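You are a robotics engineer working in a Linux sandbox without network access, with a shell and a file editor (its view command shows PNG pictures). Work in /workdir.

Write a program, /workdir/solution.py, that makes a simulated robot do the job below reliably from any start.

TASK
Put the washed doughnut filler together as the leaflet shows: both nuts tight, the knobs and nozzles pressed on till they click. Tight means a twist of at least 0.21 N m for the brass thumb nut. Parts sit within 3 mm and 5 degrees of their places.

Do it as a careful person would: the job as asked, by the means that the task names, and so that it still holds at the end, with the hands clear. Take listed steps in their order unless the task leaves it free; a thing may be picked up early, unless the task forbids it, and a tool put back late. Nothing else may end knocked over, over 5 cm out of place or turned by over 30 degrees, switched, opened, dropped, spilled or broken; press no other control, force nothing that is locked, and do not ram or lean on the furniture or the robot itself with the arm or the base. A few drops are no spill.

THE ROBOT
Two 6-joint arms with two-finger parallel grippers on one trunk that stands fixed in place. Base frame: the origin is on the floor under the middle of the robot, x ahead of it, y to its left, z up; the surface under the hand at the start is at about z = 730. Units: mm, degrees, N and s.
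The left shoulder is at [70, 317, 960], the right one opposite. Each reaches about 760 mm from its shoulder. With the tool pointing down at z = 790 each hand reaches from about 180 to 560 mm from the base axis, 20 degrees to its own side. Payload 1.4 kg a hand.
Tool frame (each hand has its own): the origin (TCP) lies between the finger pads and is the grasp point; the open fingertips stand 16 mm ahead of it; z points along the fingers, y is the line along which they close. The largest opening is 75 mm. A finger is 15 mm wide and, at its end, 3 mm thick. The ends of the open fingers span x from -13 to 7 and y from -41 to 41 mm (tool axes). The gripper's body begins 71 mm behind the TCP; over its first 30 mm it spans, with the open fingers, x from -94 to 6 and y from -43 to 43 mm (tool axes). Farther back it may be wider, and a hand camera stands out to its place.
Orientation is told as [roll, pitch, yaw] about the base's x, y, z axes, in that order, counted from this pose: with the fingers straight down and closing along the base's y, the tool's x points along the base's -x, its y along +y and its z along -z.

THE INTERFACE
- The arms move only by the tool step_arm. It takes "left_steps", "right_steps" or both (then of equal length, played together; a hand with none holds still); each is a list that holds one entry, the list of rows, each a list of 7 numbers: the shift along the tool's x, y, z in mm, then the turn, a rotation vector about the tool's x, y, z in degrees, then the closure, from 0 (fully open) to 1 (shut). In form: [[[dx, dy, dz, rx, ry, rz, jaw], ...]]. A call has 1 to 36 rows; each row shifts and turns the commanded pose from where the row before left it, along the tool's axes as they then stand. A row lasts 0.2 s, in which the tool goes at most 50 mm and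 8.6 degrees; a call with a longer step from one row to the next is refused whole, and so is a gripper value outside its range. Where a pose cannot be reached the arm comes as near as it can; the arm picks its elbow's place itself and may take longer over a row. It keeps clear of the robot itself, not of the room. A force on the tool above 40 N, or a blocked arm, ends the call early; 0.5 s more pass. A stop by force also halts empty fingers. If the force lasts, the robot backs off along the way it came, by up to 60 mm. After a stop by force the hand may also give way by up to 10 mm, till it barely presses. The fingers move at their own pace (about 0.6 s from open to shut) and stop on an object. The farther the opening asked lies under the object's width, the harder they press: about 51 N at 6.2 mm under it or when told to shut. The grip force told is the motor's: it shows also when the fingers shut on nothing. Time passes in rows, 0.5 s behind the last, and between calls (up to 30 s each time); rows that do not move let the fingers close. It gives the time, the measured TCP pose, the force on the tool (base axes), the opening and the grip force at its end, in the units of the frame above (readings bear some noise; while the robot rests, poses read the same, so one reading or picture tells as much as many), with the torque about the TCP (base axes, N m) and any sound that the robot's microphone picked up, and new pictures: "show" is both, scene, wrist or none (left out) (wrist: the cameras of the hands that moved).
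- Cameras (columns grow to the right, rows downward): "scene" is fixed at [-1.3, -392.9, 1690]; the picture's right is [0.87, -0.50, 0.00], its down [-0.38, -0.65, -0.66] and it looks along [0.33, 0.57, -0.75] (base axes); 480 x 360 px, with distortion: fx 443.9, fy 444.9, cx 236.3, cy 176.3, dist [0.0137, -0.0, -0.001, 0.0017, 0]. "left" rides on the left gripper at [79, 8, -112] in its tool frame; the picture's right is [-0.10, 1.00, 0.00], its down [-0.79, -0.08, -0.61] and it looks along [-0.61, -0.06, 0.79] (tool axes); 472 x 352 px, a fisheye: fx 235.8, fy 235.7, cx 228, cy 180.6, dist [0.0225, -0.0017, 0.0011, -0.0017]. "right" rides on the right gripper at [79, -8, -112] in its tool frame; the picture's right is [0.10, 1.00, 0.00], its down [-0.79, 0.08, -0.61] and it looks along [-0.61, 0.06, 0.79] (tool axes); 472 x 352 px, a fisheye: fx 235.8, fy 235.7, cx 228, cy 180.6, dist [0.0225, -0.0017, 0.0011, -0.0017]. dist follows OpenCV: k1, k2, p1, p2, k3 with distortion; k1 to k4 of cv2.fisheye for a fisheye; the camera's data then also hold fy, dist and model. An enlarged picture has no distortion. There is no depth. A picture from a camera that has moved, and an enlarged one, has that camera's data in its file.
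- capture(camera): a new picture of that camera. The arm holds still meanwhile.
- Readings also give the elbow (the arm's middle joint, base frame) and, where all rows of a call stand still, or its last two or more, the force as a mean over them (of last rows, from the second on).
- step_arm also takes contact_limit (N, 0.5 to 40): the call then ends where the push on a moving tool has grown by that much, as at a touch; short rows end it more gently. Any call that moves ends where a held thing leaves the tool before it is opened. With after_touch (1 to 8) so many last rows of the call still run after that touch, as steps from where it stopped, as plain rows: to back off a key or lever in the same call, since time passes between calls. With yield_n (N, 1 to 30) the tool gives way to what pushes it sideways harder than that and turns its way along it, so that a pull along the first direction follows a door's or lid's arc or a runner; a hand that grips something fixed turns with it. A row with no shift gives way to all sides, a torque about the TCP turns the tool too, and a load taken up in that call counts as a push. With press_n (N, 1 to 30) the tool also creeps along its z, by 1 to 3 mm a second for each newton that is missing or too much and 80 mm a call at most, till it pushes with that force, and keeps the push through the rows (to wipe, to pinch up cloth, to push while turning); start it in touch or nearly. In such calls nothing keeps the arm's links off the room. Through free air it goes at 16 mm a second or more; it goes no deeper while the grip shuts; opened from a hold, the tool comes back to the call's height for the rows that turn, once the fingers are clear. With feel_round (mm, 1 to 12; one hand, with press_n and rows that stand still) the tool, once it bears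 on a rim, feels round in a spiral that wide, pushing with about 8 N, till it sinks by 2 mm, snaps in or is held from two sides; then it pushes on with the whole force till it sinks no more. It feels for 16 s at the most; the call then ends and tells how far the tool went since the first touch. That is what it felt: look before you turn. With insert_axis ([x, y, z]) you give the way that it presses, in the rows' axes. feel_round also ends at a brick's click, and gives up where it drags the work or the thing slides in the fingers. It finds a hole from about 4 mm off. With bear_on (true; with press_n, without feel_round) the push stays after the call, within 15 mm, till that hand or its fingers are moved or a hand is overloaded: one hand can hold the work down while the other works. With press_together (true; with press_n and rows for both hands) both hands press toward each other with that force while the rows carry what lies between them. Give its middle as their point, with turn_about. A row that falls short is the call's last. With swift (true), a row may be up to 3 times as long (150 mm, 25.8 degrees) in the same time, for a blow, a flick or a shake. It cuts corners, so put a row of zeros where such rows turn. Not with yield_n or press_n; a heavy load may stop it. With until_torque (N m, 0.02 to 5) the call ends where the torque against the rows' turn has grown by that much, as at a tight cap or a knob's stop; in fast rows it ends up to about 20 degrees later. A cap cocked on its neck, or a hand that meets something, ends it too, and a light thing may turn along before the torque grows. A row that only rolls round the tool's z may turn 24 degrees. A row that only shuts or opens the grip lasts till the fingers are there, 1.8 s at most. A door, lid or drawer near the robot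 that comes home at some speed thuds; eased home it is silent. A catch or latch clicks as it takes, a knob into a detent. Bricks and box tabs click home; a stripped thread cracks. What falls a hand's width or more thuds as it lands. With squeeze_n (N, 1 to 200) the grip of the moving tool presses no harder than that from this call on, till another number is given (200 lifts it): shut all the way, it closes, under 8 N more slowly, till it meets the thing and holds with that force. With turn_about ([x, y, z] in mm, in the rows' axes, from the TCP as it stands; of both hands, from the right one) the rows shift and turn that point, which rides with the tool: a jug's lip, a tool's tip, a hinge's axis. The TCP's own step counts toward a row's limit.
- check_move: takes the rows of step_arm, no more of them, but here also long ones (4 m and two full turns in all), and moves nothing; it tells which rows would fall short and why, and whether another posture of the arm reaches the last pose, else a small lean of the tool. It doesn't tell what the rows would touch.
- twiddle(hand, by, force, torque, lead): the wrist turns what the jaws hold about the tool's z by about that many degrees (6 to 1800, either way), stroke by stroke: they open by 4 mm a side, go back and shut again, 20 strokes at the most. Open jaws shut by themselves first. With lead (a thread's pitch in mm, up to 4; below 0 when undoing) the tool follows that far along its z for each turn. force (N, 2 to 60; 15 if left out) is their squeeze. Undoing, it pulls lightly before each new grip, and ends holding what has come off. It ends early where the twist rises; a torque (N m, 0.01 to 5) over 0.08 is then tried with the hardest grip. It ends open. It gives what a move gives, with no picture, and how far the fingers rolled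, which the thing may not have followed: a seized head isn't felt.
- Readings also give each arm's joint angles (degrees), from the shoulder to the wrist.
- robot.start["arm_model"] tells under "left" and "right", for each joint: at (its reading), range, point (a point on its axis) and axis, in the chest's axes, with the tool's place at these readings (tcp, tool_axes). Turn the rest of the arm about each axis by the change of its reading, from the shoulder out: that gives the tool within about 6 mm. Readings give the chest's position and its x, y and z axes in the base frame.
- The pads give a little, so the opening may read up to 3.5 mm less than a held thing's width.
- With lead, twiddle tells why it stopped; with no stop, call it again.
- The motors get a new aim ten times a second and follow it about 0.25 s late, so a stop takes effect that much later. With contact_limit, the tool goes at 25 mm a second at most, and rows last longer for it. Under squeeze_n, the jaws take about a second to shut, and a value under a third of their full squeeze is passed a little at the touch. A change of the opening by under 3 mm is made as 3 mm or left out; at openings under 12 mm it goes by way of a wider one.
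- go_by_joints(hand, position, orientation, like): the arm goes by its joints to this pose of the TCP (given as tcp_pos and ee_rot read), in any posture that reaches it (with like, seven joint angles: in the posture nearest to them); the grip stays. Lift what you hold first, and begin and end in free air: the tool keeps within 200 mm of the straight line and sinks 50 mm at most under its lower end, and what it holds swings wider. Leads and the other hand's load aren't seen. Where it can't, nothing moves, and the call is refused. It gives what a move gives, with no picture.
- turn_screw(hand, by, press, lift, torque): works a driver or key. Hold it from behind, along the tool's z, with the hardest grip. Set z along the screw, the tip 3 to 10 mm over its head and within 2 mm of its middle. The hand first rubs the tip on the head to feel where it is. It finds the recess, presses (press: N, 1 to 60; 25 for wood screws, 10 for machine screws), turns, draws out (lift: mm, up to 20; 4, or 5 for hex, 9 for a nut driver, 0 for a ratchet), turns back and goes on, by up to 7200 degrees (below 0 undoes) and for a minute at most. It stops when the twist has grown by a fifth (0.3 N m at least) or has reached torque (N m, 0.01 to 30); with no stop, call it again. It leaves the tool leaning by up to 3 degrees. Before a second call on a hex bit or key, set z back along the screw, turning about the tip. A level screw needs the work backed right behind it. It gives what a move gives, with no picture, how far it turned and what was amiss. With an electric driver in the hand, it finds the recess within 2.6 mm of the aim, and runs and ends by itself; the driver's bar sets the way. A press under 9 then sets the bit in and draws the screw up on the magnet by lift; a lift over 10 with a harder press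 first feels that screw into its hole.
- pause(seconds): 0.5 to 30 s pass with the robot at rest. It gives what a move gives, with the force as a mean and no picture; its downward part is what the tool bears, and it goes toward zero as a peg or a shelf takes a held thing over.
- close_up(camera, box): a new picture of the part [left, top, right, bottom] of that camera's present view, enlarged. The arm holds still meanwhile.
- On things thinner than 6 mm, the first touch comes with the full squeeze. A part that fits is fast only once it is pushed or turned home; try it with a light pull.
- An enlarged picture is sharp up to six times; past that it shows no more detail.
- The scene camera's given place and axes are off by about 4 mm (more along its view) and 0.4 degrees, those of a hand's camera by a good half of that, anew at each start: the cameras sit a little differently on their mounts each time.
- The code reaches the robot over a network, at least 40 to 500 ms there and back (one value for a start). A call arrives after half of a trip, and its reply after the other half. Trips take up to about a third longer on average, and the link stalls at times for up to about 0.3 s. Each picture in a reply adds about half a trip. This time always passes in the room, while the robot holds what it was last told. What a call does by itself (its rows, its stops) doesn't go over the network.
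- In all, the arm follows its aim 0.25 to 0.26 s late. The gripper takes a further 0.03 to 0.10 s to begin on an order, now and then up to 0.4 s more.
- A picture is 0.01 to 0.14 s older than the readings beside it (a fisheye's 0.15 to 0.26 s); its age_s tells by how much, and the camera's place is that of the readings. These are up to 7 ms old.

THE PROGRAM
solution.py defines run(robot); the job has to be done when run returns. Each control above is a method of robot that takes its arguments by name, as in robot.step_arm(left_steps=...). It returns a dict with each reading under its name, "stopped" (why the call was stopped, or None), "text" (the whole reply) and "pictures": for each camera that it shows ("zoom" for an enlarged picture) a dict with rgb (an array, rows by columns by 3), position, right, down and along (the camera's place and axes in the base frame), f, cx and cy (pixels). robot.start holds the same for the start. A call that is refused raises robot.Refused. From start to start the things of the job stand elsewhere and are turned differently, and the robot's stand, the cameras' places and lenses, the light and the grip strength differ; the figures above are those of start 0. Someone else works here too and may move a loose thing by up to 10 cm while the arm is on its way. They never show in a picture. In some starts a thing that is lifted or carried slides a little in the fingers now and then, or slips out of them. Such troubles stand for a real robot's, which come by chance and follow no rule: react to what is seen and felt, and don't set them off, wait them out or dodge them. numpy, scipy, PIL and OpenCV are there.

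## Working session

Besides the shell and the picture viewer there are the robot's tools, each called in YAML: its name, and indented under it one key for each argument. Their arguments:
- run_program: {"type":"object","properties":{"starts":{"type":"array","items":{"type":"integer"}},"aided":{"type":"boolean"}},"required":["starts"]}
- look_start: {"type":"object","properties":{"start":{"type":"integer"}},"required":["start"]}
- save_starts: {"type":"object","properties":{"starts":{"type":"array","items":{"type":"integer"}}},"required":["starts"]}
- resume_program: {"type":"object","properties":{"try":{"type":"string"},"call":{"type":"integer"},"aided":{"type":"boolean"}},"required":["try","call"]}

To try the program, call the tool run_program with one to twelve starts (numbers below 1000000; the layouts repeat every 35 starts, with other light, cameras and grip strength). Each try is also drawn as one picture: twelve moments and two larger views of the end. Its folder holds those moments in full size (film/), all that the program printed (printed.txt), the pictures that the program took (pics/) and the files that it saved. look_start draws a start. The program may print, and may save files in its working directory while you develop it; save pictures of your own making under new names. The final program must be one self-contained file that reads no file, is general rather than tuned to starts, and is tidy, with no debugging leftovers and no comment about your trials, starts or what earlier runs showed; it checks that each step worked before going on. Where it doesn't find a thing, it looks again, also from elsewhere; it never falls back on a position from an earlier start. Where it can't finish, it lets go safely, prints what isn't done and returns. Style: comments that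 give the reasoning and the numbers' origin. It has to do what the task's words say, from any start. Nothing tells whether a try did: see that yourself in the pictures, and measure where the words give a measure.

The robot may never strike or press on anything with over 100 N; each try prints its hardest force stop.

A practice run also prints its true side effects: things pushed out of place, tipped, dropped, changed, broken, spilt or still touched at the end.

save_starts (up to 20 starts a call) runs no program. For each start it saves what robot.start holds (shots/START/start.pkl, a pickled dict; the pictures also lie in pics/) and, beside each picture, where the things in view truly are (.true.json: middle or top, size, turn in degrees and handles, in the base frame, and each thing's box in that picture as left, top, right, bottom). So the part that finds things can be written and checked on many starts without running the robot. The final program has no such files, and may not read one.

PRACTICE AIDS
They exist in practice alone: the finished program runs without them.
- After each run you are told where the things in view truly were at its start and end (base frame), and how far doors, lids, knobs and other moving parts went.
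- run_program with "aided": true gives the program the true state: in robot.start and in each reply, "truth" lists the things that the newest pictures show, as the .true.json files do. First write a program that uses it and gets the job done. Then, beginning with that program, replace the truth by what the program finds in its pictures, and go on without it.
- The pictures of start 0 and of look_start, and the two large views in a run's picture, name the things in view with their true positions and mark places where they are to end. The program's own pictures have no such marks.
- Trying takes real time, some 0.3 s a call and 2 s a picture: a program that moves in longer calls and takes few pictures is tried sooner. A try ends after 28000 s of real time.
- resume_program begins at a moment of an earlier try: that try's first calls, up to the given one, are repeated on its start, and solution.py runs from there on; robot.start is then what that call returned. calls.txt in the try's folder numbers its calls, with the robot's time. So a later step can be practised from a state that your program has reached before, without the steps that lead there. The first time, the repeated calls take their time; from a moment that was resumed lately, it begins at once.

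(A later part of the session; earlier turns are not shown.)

```bash
cd /workdir && ls && wc -l src/*.py && cat src/k_job.py
```

```text
dev
lg
pics
runs
shots
solution.py
src
src_old1
start0
tmp
tools.py
    91 src/a_math.py
   149 src/b_shape.py
   179 src/c_parts.py
   134 src/d_view.py
   173 src/e_scene.py
   346 src/f_arm.py
   217 src/g_search.py
    62 src/h_grasp.py
   262 src/i_bench.py
   232 src/j_hands.py
   363 src/k_job.py
  2208 total
# ---------------------------------------------------------------------------------------------
# The job
# ---------------------------------------------------------------------------------------------
PITCH = 1.25          # of the studs' M8 thread
NUT_START = 150.8     # a nut's middle where its thread meets the stud's
NUT_TIGHT = 143.0     # and where it stands on the plate


def leaflet_seats():
    """The leaflet's steps, in its order. Heights are those of the parts' middles."""
    def row(kind, ys, z, *numbers):
        return [Seat(kind, shift((0, y, z)), *numbers) for y in ys]
    # The fingers do not fit into a valve seat, so a ball is let go at its mouth. A nozzle holds
    # on by itself 5 mm before its click, which is as near as the hand may come to the plate.
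    return (row(BALL, ROW, 56, 34, 0, 29) + row(BARREL, ROW, 97, 8, 5) + row(PLATE, [0], 129, 29, 6)
            + row(NUT, STUDS, NUT_START, 8, 3) + row(PISTON, ROW, 130.3, 64, 10) + row(BAR, [0], 172.2, 24, 6)
            + row(KNOB, ROW, 191, 11.5, 2)
            + [Seat(NOZZLE, shift((-71.5, y, 50.6)) @ turn(Y, -90), 16.5, 6, 5) for y in ROW])


class Job(Hands):
    def __init__(self, robot):
        super().__init__(robot)
        self.seats = leaflet_seats()
        self.nuts = [seat for seat in self.seats if seat.kind is NUT]

    def prepare(self, whim):
        """Find the filler, its trays and its parts. A part that is missed is looked for again in its turn."""
        self.left.relax()
        self.right.relax()
        if self.leaflet not in self.scene.things:
            self.find_fixtures()
        for _ in range(2):
            if any(self.lost(kind) for kind in KINDS):
                self.find_parts(KINDS)

    # ----- Choosing what to take, and how
    def loose(self, kind):
        placed = [seat.part for seat in self.seats]
        return [part for part in self.parts if part.kind is kind and part in self.scene.things and part not in placed]

    def resting_places(self, part, shunned=None):
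        """The empty holders, and the clearest spots of the bench with each way the part can lie."""
        kind, to_body = part.kind, inverse(self.body.pose)
        solids = self.scene.solids([part]) + STAND.solids
        raised = [solid for solid in solids if place_of(solid[0])[2] > BENCH]
        rests = []    # pose, depth and cost
        if kind in (NOZZLE, PISTON) and not shunned:
            rests = [(pose, 14 * (kind is PISTON), 0) for pose in self.holders(kind)]
        places = apply(self.body.pose, lattice(range(-130, 260, 15), range(-420, 440, 15), [0]))
        if shunned:
            places = places[norm(places - place_of(shunned.pose)) > 190]
        room = gap(raised, places + 10 * Z, 150) - np.abs(norm((places - self.left.shoulder)[:, :2]) - 340) / 3
        for i in peaks(room + 30, places, 4, 100):
            for rest in kind.rests[:3 if kind in (BARREL, NUT, KNOB, NOZZLE) else 1]:
                lies = kind.is_round and abs(rest[2, 2]) < 0.5    # and so it may roll
                for yaw in range(0, 360, 30) if lies else [0] if kind.is_round else range(0, 180, 30):
                    pose = shift(places[i] + kind.height(rest) * Z) @ turn(Z, yaw) @ rest
                    if gap(raised, apply(pose, kind.shape.hull)).min() > 12:
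                        rests.append((pose, 0, 1 + 2 * lies))
        return [Seat(kind, shift(place_of(local)), depth, 3 * (depth > 0), 0, shift(-place_of(local)) @ local, cost)
                for local, depth, cost in ((to_body @ pose, depth, cost) for pose, depth, cost in rests)]

    def taking(self, arm, part, pose=None, without=(), limit=np.inf):
        """What it costs to take a part with each of its grasps that costs under a limit, and the tool poses."""
        grasps = grasps_of(part.kind)
        extra, solids = np.array([grasp.cost for grasp in grasps]), self.scene.solids([part, *without])
        costs, tools = efforts(arm, part.kind, grasps, part.pose if pose is None else pose, part.kind.lift, solids, extra < limit)
        return costs + extra, tools

    def plan(self, parts, seat, whim, shunned=None):
        """The cheapest first move of one of these parts to the seat: (arm, part, grasp, tool, where to).

        Without a seat, the part is to be put down away from the shunned one. A whim adds chance
        to the costs, so that a step that went wrong is tried another way.
        """
        grasps, plans = grasps_of(parts[0].kind), [(np.inf,)]
        extra = np.array([grasp.cost for grasp in grasps])
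        seating = self.seat_efforts(self.left, parts[0], seat, grasps)[0] if seat else 0
        # The usual ways are tried first: (arm, by way of a resting place, dearest grasp, good enough).
        for arm, staged, limit, enough in ((self.left, False, 3, 8), (self.left, True, 3, 14), (self.left, False, 99, 14),
                                           (self.left, True, 99, 20), (self.right, True, 99, np.inf)):
            for part in parts if seat or staged else []:
                taking, tools = self.taking(arm, part, limit=limit)
                taking += whim * (self.chance.random(len(grasps)) + self.chance.random())
                taking -= 20 * bool(seat and self.is_in(part, seat))    # it only needs pressing home
                for place in self.resting_places(part, shunned) if staged and np.isfinite(taking).any() else [seat]:
                    first, then = taking + seating, 0
                    if place is not seat:
                        first = taking + self.seat_efforts(arm, part, place, grasps, np.isfinite(taking))[0]
                        wanted = np.isfinite(seating) & (extra < 3) & (first.min() + 2 + place.cost < min(plans)[0])
                        then = 2 + place.cost + (extra + self.seat_efforts(self.left, part, place, grasps, wanted)[0] + seating).min()
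                    best = first.argmin()
                    plans.append((first[best] + then, len(plans), arm, part, grasps[best], tools[best], place))
            cost, *plan = min(plans)
            if cost < enough + 2 * whim:
                note("plan", plan[1].side, staged, cost, plan[2], plan[3].pose, self.above(plan[5], 0))
                return plan[1:]

    def find_again(self, parts, holes=()):
        """Look afresh for parts that have gone astray: near where they were last, then all over the bench."""
        for part, middle in [(part, place_of(part.pose)) for part in parts if part.parent]:
            if part not in self.scene.things:
                self.views = []
                self.find_parts([part.kind], middle, 140, holes)
        if any(part not in self.scene.things for part in parts):
            self.find_parts({part.kind for part in parts}, holes=holes)

    def take(self, arm, part, grasp, tool, seat=None):
        """Grip a part and lift it, unless it is in its seat already."""
        is_in = seat and self.is_in(part, seat)
        self.pick(arm, part, grasp, tool, SUNK if is_in else part.lie)
        if not is_in:    # less high under an overhang
            shares = np.linspace(0.2, 1, 5)
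            lifted = shift(np.outer(shares, part.kind.lift)) @ arm.hand.pose
            room = arm.gaps(np.nan_to_num(arm.readings_for(lifted)), arm.opening, self.scene.solids([part]), True)
            arm.glide(lifted[np.argmax(room.min(1).clip(max=4) + shares)])

    def transfer(self, parts, seat, whim, shunned=None):
        """Bring one of these parts to a seat, or else aside, whatever has to be done first. Gives the part."""
        for _ in range(8):
            plan = self.plan(parts, seat, whim, shunned)
            if not plan:
                self.make_room(parts, whim, shunned)
                continue
            arm, part, grasp, tool, place = plan
            self.take(arm, part, grasp, tool, seat)
            self.put(arm, place)
            if place is not seat:
                self.look_over(part, LEVEL)
            if place is seat or not seat:
                return part
        raise Mishap(f"no {parts[0].kind.name} comes to lie as needed")

    # ----- Parts that the hand cannot get at
    def make_room(self, parts, whim, shunned):
        """Put aside one loose part that is in the way of these. If none is, push one of them into the open."""
        options = []
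        for part in parts:
            others = [other for kind in KINDS for other in self.loose(kind) if other not in (part, shunned)]
            others = sorted((other for other in others if norm(place_of(other.pose) - place_of(part.pose)) < 260),
                            key=lambda other: -norm(place_of(other.pose) - place_of(part.pose)))
            least = self.taking(self.left, part, without=others)[0].min()
            for other in others if np.isfinite(least) else []:   # leave as many as may stay
                rest = [one for one in others if one is not other]
                if self.taking(self.left, part, without=rest)[0].min() < least + 3:
                    others = rest
            if others and np.isfinite(least):
                options.append((len(others), len(options), others[-1], part))
        note("room", [(option[0], option[2]) for option in options])
        if options:
            self.transfer([min(options)[2]], None, whim, min(options)[3])
        else:
            self.sweep(parts[self.chance.integers(len(parts))])

    def plan_push(self, part, poker, grasps):
        """The shortest push that brings a part into the open: its way, each grasp's cost, and the tool poses."""
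        solids, middle = self.scene.solids([part, poker]), place_of(part.pose)
        raised = [solid for solid in solids if place_of(solid[0])[2] > BENCH]
        hull, plans = apply(part.pose, part.shape.hull), []
        for far in 30, 55, 80, 105, 130:
            for way in circle(24):
                track = np.linspace(0, far, far // 8)[:, None, None] * way
                # The piston stands 5 mm behind the part, with its foot 4 mm over the part's.
                start = middle - (((middle - hull) @ way).max() + 5 + poker.kind.size[0] / 2) * way
                start += (4 + poker.kind.size[2] / 2 - part.kind.height(part.pose)) * Z
                starts = shift(start + np.outer((0, 3, -3, 6, -6), np.cross(Z, way)))    # off centre, along a wall
                rooms = [gap(raised, apply(start, poker.shape.hull) + track[:6], 4).min() for start in starts]
                room, start = max(rooms), starts[np.argmax(rooms)]
                if room > 0.5 and (gap(raised, hull + track) > gap(raised, hull, 3) - 1).all():
                    costs, tools = efforts(self.left, poker.kind, grasps, start, 40 * way, solids)
                    if np.isfinite(costs.min()):
                        then = self.taking(self.left, part, shift(far * way) @ part.pose, [poker], 3)[0].min()
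                        plans.append((then + costs.min() + far / 25 + 4 - room, len(plans), way, costs, tools))
            if plans and min(plans)[0] < 6 + far / 15:
                break
        if not plans or not np.isfinite(min(plans)[0]):
            self.scene.lose(part)    # another look may tell otherwise
            raise Mishap(f"the {part.kind.name} lies where it cannot be got at")
        note("push", min(plans)[0], far, min(plans)[2])
        return min(plans)[2:]

    def sweep(self, part):
        """Push a part out of a nook, behind the hopper above all, with a piston as a longer finger."""
        arm, grasps = self.left, grasps_of(PISTON)
        options = [(*self.taking(arm, poker), poker) for poker in self.loose(PISTON) if poker is not part]
        if not options:
            raise Mishap(f"the {part.kind.name} lies where it cannot be got at")
        costs, tools, poker = min(options, key=lambda option: option[0].min())
        costs += self.plan_push(part, poker, grasps)[1]
        if not np.isfinite(costs.min()):
            raise Mishap("no piston can be taken")
        self.take(arm, poker, grasps[costs.argmin()], tools[costs.argmin()])
        for _ in range(6):
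            way, _, (tool,) = self.plan_push(part, poker, [poker.grasp])
            arm.travel(shift(25 * Z) @ tool)
            self.look(arm)
            arm.settle(tool, 1.5)
            # Round on round, the part would slip aside on a longer push. Going slowly lets no ball run on.
            arm.glide(shift(35 * way) @ tool, 2)
            arm.glide(shift(28 * way + 25 * Z) @ tool)
            self.scene.set_down(part, shift(30 * way) @ part.pose, LEVEL)
            self.scene.lose(part)
            self.find_again([part])
            if part not in self.scene.things or self.taking(arm, part, without=[poker], limit=3)[0].min() < 8:
                break
        self.clear_hand(arm)

    # ----- One step of the leaflet
    def fill(self, seat, whim):
        """One part of one step of the leaflet."""
        astray = [part for part in self.parts if part not in self.scene.things and (part.parent or part.kind is seat.kind)]
        self.find_again(astray, [self.above(seat, 0)] if seat.force else [])
        if not self.loose(seat.kind):
            raise Mishap(f"no {seat.kind.name} is to be seen")
        there = [part for part in self.loose(seat.kind) if self.is_in(part, seat)]
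        if there and seat.kind in (BALL, NOZZLE):    # left by an earlier try; these are not gripped again
            part = there[0]
            self.go_to_see((place_of(part.pose) + 8 * Z + 3 * circle(5), Z))
        else:
            part = self.transfer(there or self.loose(seat.kind), seat, whim)
        if part.kind is NOZZLE and seat.needs_click:
            self.confirm(self.left, part, SUNK)
            note("half on", self.offset(part, seat), self.skew(part, seat))
            if not self.is_in(part, seat):
                raise Mishap("the nozzle is not on its spigot")
            self.prod(self.left, part, seat)
            if not seat.needs_click:
                self.scene.set_down(part, self.above(seat, 0), SUNK)
        self.check(seat, part)

    def check(self, seat, part):
        """Look at a part that has just been put in its seat, and take it as done if it sits well."""
        arm, scene = self.left, self.scene
        if part.kind is BALL:   # it shows only as a red spot at the bottom of its seat
            self.look(arm)
            top = place_of(part.pose) + 8 * Z + 3 * circle(8)
            redness = self.picture(arm, top).tint(top, RED).mean()
            note("ball", redness)
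            if redness < 0.3:
                scene.lose(part)
                raise Mishap("the ball is not in its seat")
        else:
            if part.kind is BARREL:
                self.tell_ends(part, SUNK)
            else:
                self.confirm(arm, part, SUNK)
            note("placed", self.offset(part, seat), self.skew(part, seat))
            *off, height = self.offset(part, seat)
            # One look is good to 3 mm; a part that has missed its seat stands 8 mm high or more.
            if norm(off) > 4.5 or height > 5.5 or self.skew(part, seat) > 5:
                raise Mishap(f"the {part.kind.name} does not sit right")
            if seat.needs_click:
                raise Mishap(f"the {part.kind.name} has not clicked")
        scene.set_down(part, self.above(seat, 0), (0.4, 0.4, 0.4, 0.3, 0.3, 0.3))
        seat.part = part

    def clear_hand(self, arm, seat=None, whim=0):
        """Put down what the hand holds, drawing it out first if it is partly in the seat."""
        part = arm.load
        if part and seat and norm(self.offset(part, seat)[:2]) < 15:
            heights = np.maximum(np.add((16, 11, 6), seat.depth), self.offset(part, seat)[2])
            arm.glide(arm.first_free(np.array([self.aim(arm, self.above(seat, height)) for height in heights])))
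        if part:
            part.grasp = Grasp(inverse(part.local), part.grasp.width, part.grasp.opening)
            places = self.resting_places(part)
            costs = [place.cost + self.seat_efforts(arm, part, place, [part.grasp])[0][0] for place in places]
            self.put(arm, places[np.argmin(costs + whim * self.chance.random(len(costs)))])

    # ----- The nuts
    def over_nut(self, seat, rolls, heights):
        """Tool poses in line with a nut's stud, rolled clockwise. The pads then span the nut's rim."""
        mouth = self.mouth(seat)
        facing = np.degrees(np.arctan2(*(place_of(mouth) - self.left.shoulder)[1::-1])) - turn_of(mouth)[2]
        return mouth @ shift(np.multiply.outer(np.add(heights, 12), Z)) @ turn(Z, facing - rolls) @ DOWN @ shift(2 * X)

    def half_turns(self, seat, most, twist=None):
        """Turn a nut down by half turns: lightly, or with the hardest grip till it takes a twist."""
        arm, nut, rolls = self.left, seat.part, np.linspace(-90, 90, 19)
        arm.grip(42)
        arm.travel(self.over_nut(seat, -90, self.offset(nut, seat)[2] + 25))
        self.look(arm)
        self.look(arm, apply(nut.pose, nut.shape.hull))
        try:
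            for count in range(most):
                height = self.offset(nut, seat)[2]
                if count:
                    arm.follow(arm.readings_for(self.over_nut(seat, rolls[::-1], height)), 100, swift=True)
                arm.settle(self.over_nut(seat, -90, height), 1.3, 2)
                arm.grip(0, 200 if twist else 12)
                if not 23 < arm.opening < 31:
                    raise Mishap("the fingers missed the nut")
                lowest = NUT_TIGHT - NUT_START
                aims = arm.readings_for(self.over_nut(seat, rolls, np.maximum(height - (rolls + 90) / 360 * PITCH, lowest)))
                aims += arm.sag() + arm.give(-1.5 * Z, place_of(nut.pose))    # a light push starts the thread
                if not twist:
                    arm.steer(aims, 100, swift=True, until_torque=0.25)
                elif self.twist(aims, twist):
                    return
                self.scene.set_down(nut, self.above(seat, max(height - PITCH / 2, lowest)), (0.3, 0.3, 0.1, 0.3, 0.3, 0))
                arm.grip(42)
            if twist:
                raise Mishap("the nut does not get tight")
        finally:
            self.back_off(arm, 42)

    def twist(self, aims, wanted):
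        """Roll the gripped nut through these aims in small steps, till it takes the wanted twist."""
        arm, at, felt = self.left, 0.0, 0.0
        while at < len(aims) - 1:
            at = min(at + (1.2 if felt < 0.15 else 0.6), len(aims) - 1)    # 12 or 6 degrees
            arm.steer([np.array([np.interp(at, range(len(aims)), angles) for angles in aims.T])], 20)
            # The last joint's spring tells the twist, less 0.9 degrees of friction; so does its motor.
            felt = (STIFFNESS[5] * (arm.joints[5] - arm.aims[5] - 0.9) + arm.reply["left_wrist_torque"][2]) / 2
            note("twist", at, felt, arm.aims[5] - arm.joints[5], arm.reply["left_wrist_torque"][2], arm.opening)
            if felt > wanted:
                return True

    def steps(self):
        """The steps of the job in order, as (what it is, its seat, what to call with a whim)."""
        yield "find the parts", None, self.prepare
        for seat in self.seats:
            yield f"put on a {seat.kind.name}", seat, functools.partial(self.fill, seat)
            if seat is self.nuts[-1]:
                # One nut alone would lever the plate up, so both are first run down to 1 mm over it.
                for nut in self.nuts:
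                    yield "run a nut down", nut, lambda whim, nut=nut: self.half_turns(nut, round(
                        (self.offset(nut.part, nut)[2] + NUT_START - NUT_TIGHT - 1) / (PITCH / 2)))
                # 0.21 N m are asked; the grip turns over the nut's corners at about 0.5.
                for nut, twist in zip(self.nuts + self.nuts[:1], (0.2, 0.36, 0.36)):
                    yield "tighten a nut", nut, lambda whim, nut=nut, twist=twist: self.half_turns(nut, 14, twist)

    def persist(self, seat, action, tries=6):
        """Do a step, and again another way as long as it goes wrong."""
        for count in range(tries):
            try:
                for arm in self.left, self.right:
                    self.clear_hand(arm, seat, count)
                return action(2.0 * count)
            except Mishap as mishap:
                note("MISHAP", mishap)
                if count == tries - 1:
                    raise

    def withdraw(self):
        """Put down whatever is held, and take the hands out of the way."""
        for arm in self.left, self.right:
            with contextlib.suppress(Mishap):
                self.persist(None, lambda whim: arm.park(), 3)


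def run(robot):
    job = Job(robot)
    steps = list(job.steps())
    try:
        while steps:
            job.persist(*steps[0][1:])
            steps.pop(0)
        print("The filler is put together.")
    except Mishap as mishap:
        print(f"Stopped because {mishap}. Not done: " + "; ".join(step[0] for step in steps))
    finally:
        job.withdraw()
```

```bash
cd /workdir && cat src/j_hands.py
```

```text
# ---------------------------------------------------------------------------------------------
# Taking parts and putting them in their places
# ---------------------------------------------------------------------------------------------
IN_HAND = (2, 0.3, 2, 0.5, 3, 0.5)   # between the pads a part may slide and pitch, but little else


class Seat:
    """A place for a part, in the body's frame, with z as the way out.

    The part goes in by `depth`, is slid on with up to `force`, and is let go `short` of its place.
    A resting place is a seat without any of these, where the part may lie any way up.
    """

    def __init__(self, kind, local, depth=0.0, force=0.0, short=0.0, attitude=np.eye(4), cost=0):
        self.kind, self.local, self.attitude, self.cost = kind, local, attitude, cost
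        self.depth, self.force, self.short = depth, force, short
        self.part, self.needs_click = None, kind in (KNOB, NOZZLE)


class Hands(Bench):
    def mouth(self, seat):
        return self.body.pose @ seat.local

    def above(self, seat, height, off=(0, 0)):
        """The pose of a part at a height over its seat."""
        return self.mouth(seat) @ shift((*off, height)) @ seat.attitude

    def offset(self, part, seat):
        """Where a part is, counted from its seat."""
        return place_of(inverse(self.mouth(seat)) @ part.pose)

    def skew(self, part, seat):
        goal = self.above(seat, 0)
        return norm(turn_of(inverse(self.spun_like(part, goal)) @ part.pose))

    def is_in(self, part, seat):
        """Whether a part has gone into its seat, if not all the way."""
        *off, height = self.offset(part, seat)
        return seat.depth and norm(off) < 4.5 and height < seat.depth - 3 and self.skew(part, seat) < 8

    @staticmethod
    def spun_like(part, goal):
        """Of all poses that look like the goal, the one that the part comes to by the least turn."""
        pose = part.pose
        if part.kind is BALL:
            wanted = pose.copy()
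        elif part.kind.is_round:
            wanted = swing(pose[:3, 2], goal[:3, 2]) @ pose
        else:
            wanted = min(goal @ part.kind.spins, key=lambda spun: norm(turn_of(inverse(spun) @ pose)))
        wanted[:3, 3] = place_of(goal)
        return wanted

    def aim(self, arm, goal):
        """The tool pose that brings the held part to a pose."""
        return self.spun_like(arm.load, goal) @ inverse(arm.load.local)

    def release_height(self, arm, seat):
        """A ball that has slid up between the pads is let go that much higher, or the fingers would jam."""
        slid = place_of(arm.load.pose) - place_of(arm.hand.pose @ inverse(arm.load.grasp.pose))
        return seat.short + max(slid[2], 0) * (seat.kind is BALL and seat.depth > 0)

    def seat_efforts(self, arm, part, seat, grasps, wanted=True):
        # Between the spigots and the robot's own stand, the hand has to make do with less room.
        ahead, back_off = (7, 25) if seat.kind is NOZZLE and seat.depth else (12, BACK_OFF)
        way_out, solids = (seat.depth - seat.short + ahead) * self.mouth(seat)[:3, 2], self.scene.solids([part])
        return efforts(arm, part.kind, grasps, self.above(seat, seat.short), way_out, solids, wanted, back_off)

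    def pick(self, arm, part, grasp, tool, doubt):
        """Go to a part, see just where it is, and grip it."""
        arm.grip(grasp.opening)
        skin, eye = apply(part.pose, part.shape.skin), place_of(tool @ shift(-BACK_OFF * Z) @ arm.camera.local)
        hidden = doubt is not SUNK and in_sight(self.scene.solids([part]), skin, eye).mean() < 0.4
        if hidden or doubt is not SUNK and angle(eye - place_of(part.pose), Z) > 55:
            self.look_over(part, doubt)
            doubt = SEATED    # known that well now
        arm.travel(tool @ shift(-BACK_OFF * Z))
        if hidden:
            self.look(arm)
        else:
            self.confirm(arm, part, doubt)
        spins = part.pose @ part.kind.spins @ grasp.pose
        planned = tool  # dev
        tool = spins[np.argmin(norm(turn_of(inverse(spins) @ tool)))]
        room = arm.gaps(arm.readings_for(tool), grasp.opening, self.scene.solids([part])).min()
        note("pick", part, tool, twist_between(planned, tool, place_of(tool)), room)
        if room < -1:
            raise Mishap(f"the {part.kind.name} lies otherwise than it seemed")
        arm.settle(tool @ shift(-25 * Z), 3)
        try:
            arm.settle(tool, 1.3)
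            arm.grip(0)
            note("gripped", arm.opening, grasp.width)
            if not -min(5, 0.6 * grasp.width) < arm.opening - grasp.width < 2.5:
                raise Mishap(f"the fingers missed the {part.kind.name}")
        except Mishap:
            self.back_off(arm, max(grasp.opening, arm.opening + 8))
            raise
        arm.load, part.grasp, part.gripped = part, grasp, arm.opening
        # The pads centre and square the part between them; along them it stays where it was.
        off = place_of(inverse(arm.hand.pose) @ part.pose) - place_of(inverse(grasp.pose))
        self.scene.reset(part, arm.hand, shift(off * [1, 0, 1]) @ inverse(grasp.pose), IN_HAND)

    def back_off(self, arm, opening):
        """End any push, open the fingers, and draw them back."""
        arm.steer([arm.joints + arm.sag()], 10, 0)
        arm.grip(opening)
        arm.glide(arm.first_free(arm.hand.pose @ shift(np.outer((BACK_OFF, 35, 25), -Z))))

    def look_close(self, arm, seat, slide=4):
        """An enlarged look at the held part and its seat. The part may have slid and pitched that far."""
        part = arm.load
        poses = np.array([part.pose, self.above(seat, seat.depth / 2)])
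        view = self.look(arm, apply(poses, part.shape.hull).reshape(-1, 3), [part])
        steps = np.arange(-slide, slide + 0.1, 0.8)
        return refit(self.scene, part, IN_HAND, [view], lattice(steps, [0], steps), np.outer(range(-slide, slide + 1, 4), Y))

    def bring(self, arm, seat):
        """Carry the held part to just before its seat, and see how it lies in the fingers."""
        part = arm.load
        costs, tools = self.seat_efforts(arm, part, seat, [part.grasp])
        if not np.isfinite(costs[0]):
            raise Mishap(f"the {part.kind.name} cannot be brought there as it is held")
        ahead = np.outer(np.add((16, 13, 10, 7), seat.depth - seat.short), self.mouth(seat)[:3, 2])
        arm.travel(arm.first_free(shift(ahead) @ tools[0]))
        self.look(arm, without=[part])
        plain = PLAIN * part.kind.is_round    # the fingers hide most of a slab's edges
        if self.look_close(arm, seat, 12) < plain:
            self.look_close(arm, seat, 24)
        arm.glide(self.aim(arm, self.above(seat, seat.depth + 7)), 8)
        if self.look_close(arm, seat) < plain and seat.depth:
            raise Mishap(f"the {part.kind.name} is not held as it seemed")
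        goal = self.aim(arm, self.above(seat, self.release_height(arm, seat)))
        room = arm.gaps(arm.readings_for(goal), arm.opening, self.scene.solids([part])).min()
        note("inhand", twist_between(inverse(part.grasp.pose), part.local, place_of(part.local)), room)
        if room < -3:
            raise Mishap(f"the {part.kind.name} has slid too far in the fingers")

    def lean(self, arm, tool, force, point, pace):
        """Send the tool to a pose, and have it push on from there with a force at a point."""
        goal, onward = arm.readings_for(np.array([tool, shift(4 * unit(force)) @ tool]))
        arm.steer([goal + arm.sag() + (3 * (onward - goal)).clip(-FRICTION, FRICTION) + arm.give(force, point)], pace)

    def push(self, arm, seat, height, force, pace=4, off=(0, 0)):
        """Push the held part toward a height over its seat. Gives the height that it gets to."""
        inward = -self.mouth(seat)[:3, 2]
        tip = place_of(arm.load.pose) + seat.kind.size[2] / 2 * inward
        self.lean(arm, self.aim(arm, self.above(seat, height, off)), force * inward, tip, pace)
        return self.offset(arm.load, seat)[2]

    def enter(self, arm, seat):
        """Tap the held part lightly on its seat's mouth, at and round the aim, till it goes in."""
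        top = seat.depth
        for count, off in enumerate([0 * X] * 2 + [*(1.3 * circle(4)), 0 * X, *(2.4 * circle(6))]):
            if count in (2, 6):
                self.look_close(arm, seat)
            arm.settle(self.aim(arm, self.above(seat, top + 2.5, off[:2])), 0.8, 3)
            hover = self.offset(arm.load, seat)  # dev
            height = self.push(arm, seat, seat.depth - 4, 1.5, off=off[:2])
            note("tap", off, hover, self.offset(arm.load, seat), arm.reply["left_contact_force"])
            if height < seat.depth - 3.5:
                return
            top = max(seat.depth, height)
            arm.glide(self.aim(arm, self.above(seat, top + 6)))
        raise Mishap(f"the {seat.kind.name} does not go in")

    def slide(self, arm, seat):
        """Push the held part on, harder whenever it stops, up to the seat's force."""
        force, height = 2, self.offset(arm.load, seat)[2]
        while True:
            before, height = height, self.push(arm, seat, max(height - 10, min(height, seat.short) - 1), force, 6)
            note("slide", force, self.offset(arm.load, seat), self.skew(arm.load, seat), arm.reply["left_contact_force"])
            if before - height < 3 or height < -3:
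                if force >= seat.force:
                    break
                force = min(force + 4, seat.force)
        # Any part is seen to in the next look, but a nozzle that is not on up to its catch would fall off.
        if height > seat.short + (1.3 if seat.kind is NOZZLE else 9):
            raise Mishap(f"the {seat.kind.name} sticks on its way in")

    def click(self, arm, seat, point):
        """Thrust at a part that the hand bears on, till it clicks. That takes some 15 N."""
        clicks = arm.clicks
        for force in 13, 17, 21:
            if arm.clicks == clicks:
                arm.thrust(-force * self.mouth(seat)[:3, 2], point)
                note("thrust", force, arm.clicks - clicks, arm.hand.pose)
        seat.needs_click = arm.clicks == clicks

    def prod(self, arm, part, seat):
        """Click a nozzle home with the flat back of a finger, where a grip has no room to do it."""
        inward, pose = -self.mouth(seat)[:3, 2], self.above(seat, self.offset(part, seat)[2])
        costs, tools = efforts(arm, part.kind, PRODS, pose, -12 * inward, self.scene.solids([part]))
        if not np.isfinite(costs.min()):
            raise Mishap("there is no room to push the nozzle")
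        tool, tip = tools[costs.argmin()], place_of(pose) - part.kind.size[2] / 2 * inward
        note("prod", costs, tool)
        arm.grip(0, 20)
        arm.travel(shift(-12 * inward) @ tool @ shift(-25 * Z))
        self.look(arm)
        arm.settle(shift(-6 * inward) @ tool, 2)
        try:
            self.lean(arm, tool, 3 * inward, tip, 6)
            touch = twist_between(tool, arm.hand.pose, tip)[:3]
            note("touch", touch)
            if touch @ inward > 9:
                raise Mishap("the finger missed the nozzle")
            self.click(arm, seat, tip)
        finally:
            arm.glide(shift(-12 * inward) @ tool)
            arm.glide(shift(-12 * inward) @ tool @ shift(-25 * Z))

    def put(self, arm, seat):
        """Put the held part in a seat and let go of it."""
        part = arm.load
        if not self.is_in(part, seat):
            self.bring(arm, seat)
            if seat.force:
                self.enter(arm, seat)
        if seat.force:
            self.slide(arm, seat)
            if part.kind is KNOB and seat.needs_click:
                self.click(arm, seat, place_of(part.pose))
        else:
            arm.settle(self.aim(arm, self.above(seat, self.release_height(arm, seat) or 2.5)), 1.5)
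            if not seat.short:   # till the bench takes its weight
                self.push(arm, seat, -0.5, part.kind.weight + 0.3)
        self.scene.set_down(part, self.above(seat, seat.short * (part.kind is not BALL)), SUNK)
        arm.load, part.lie = None, LEVEL
        self.back_off(arm, part.grasp.opening)
```

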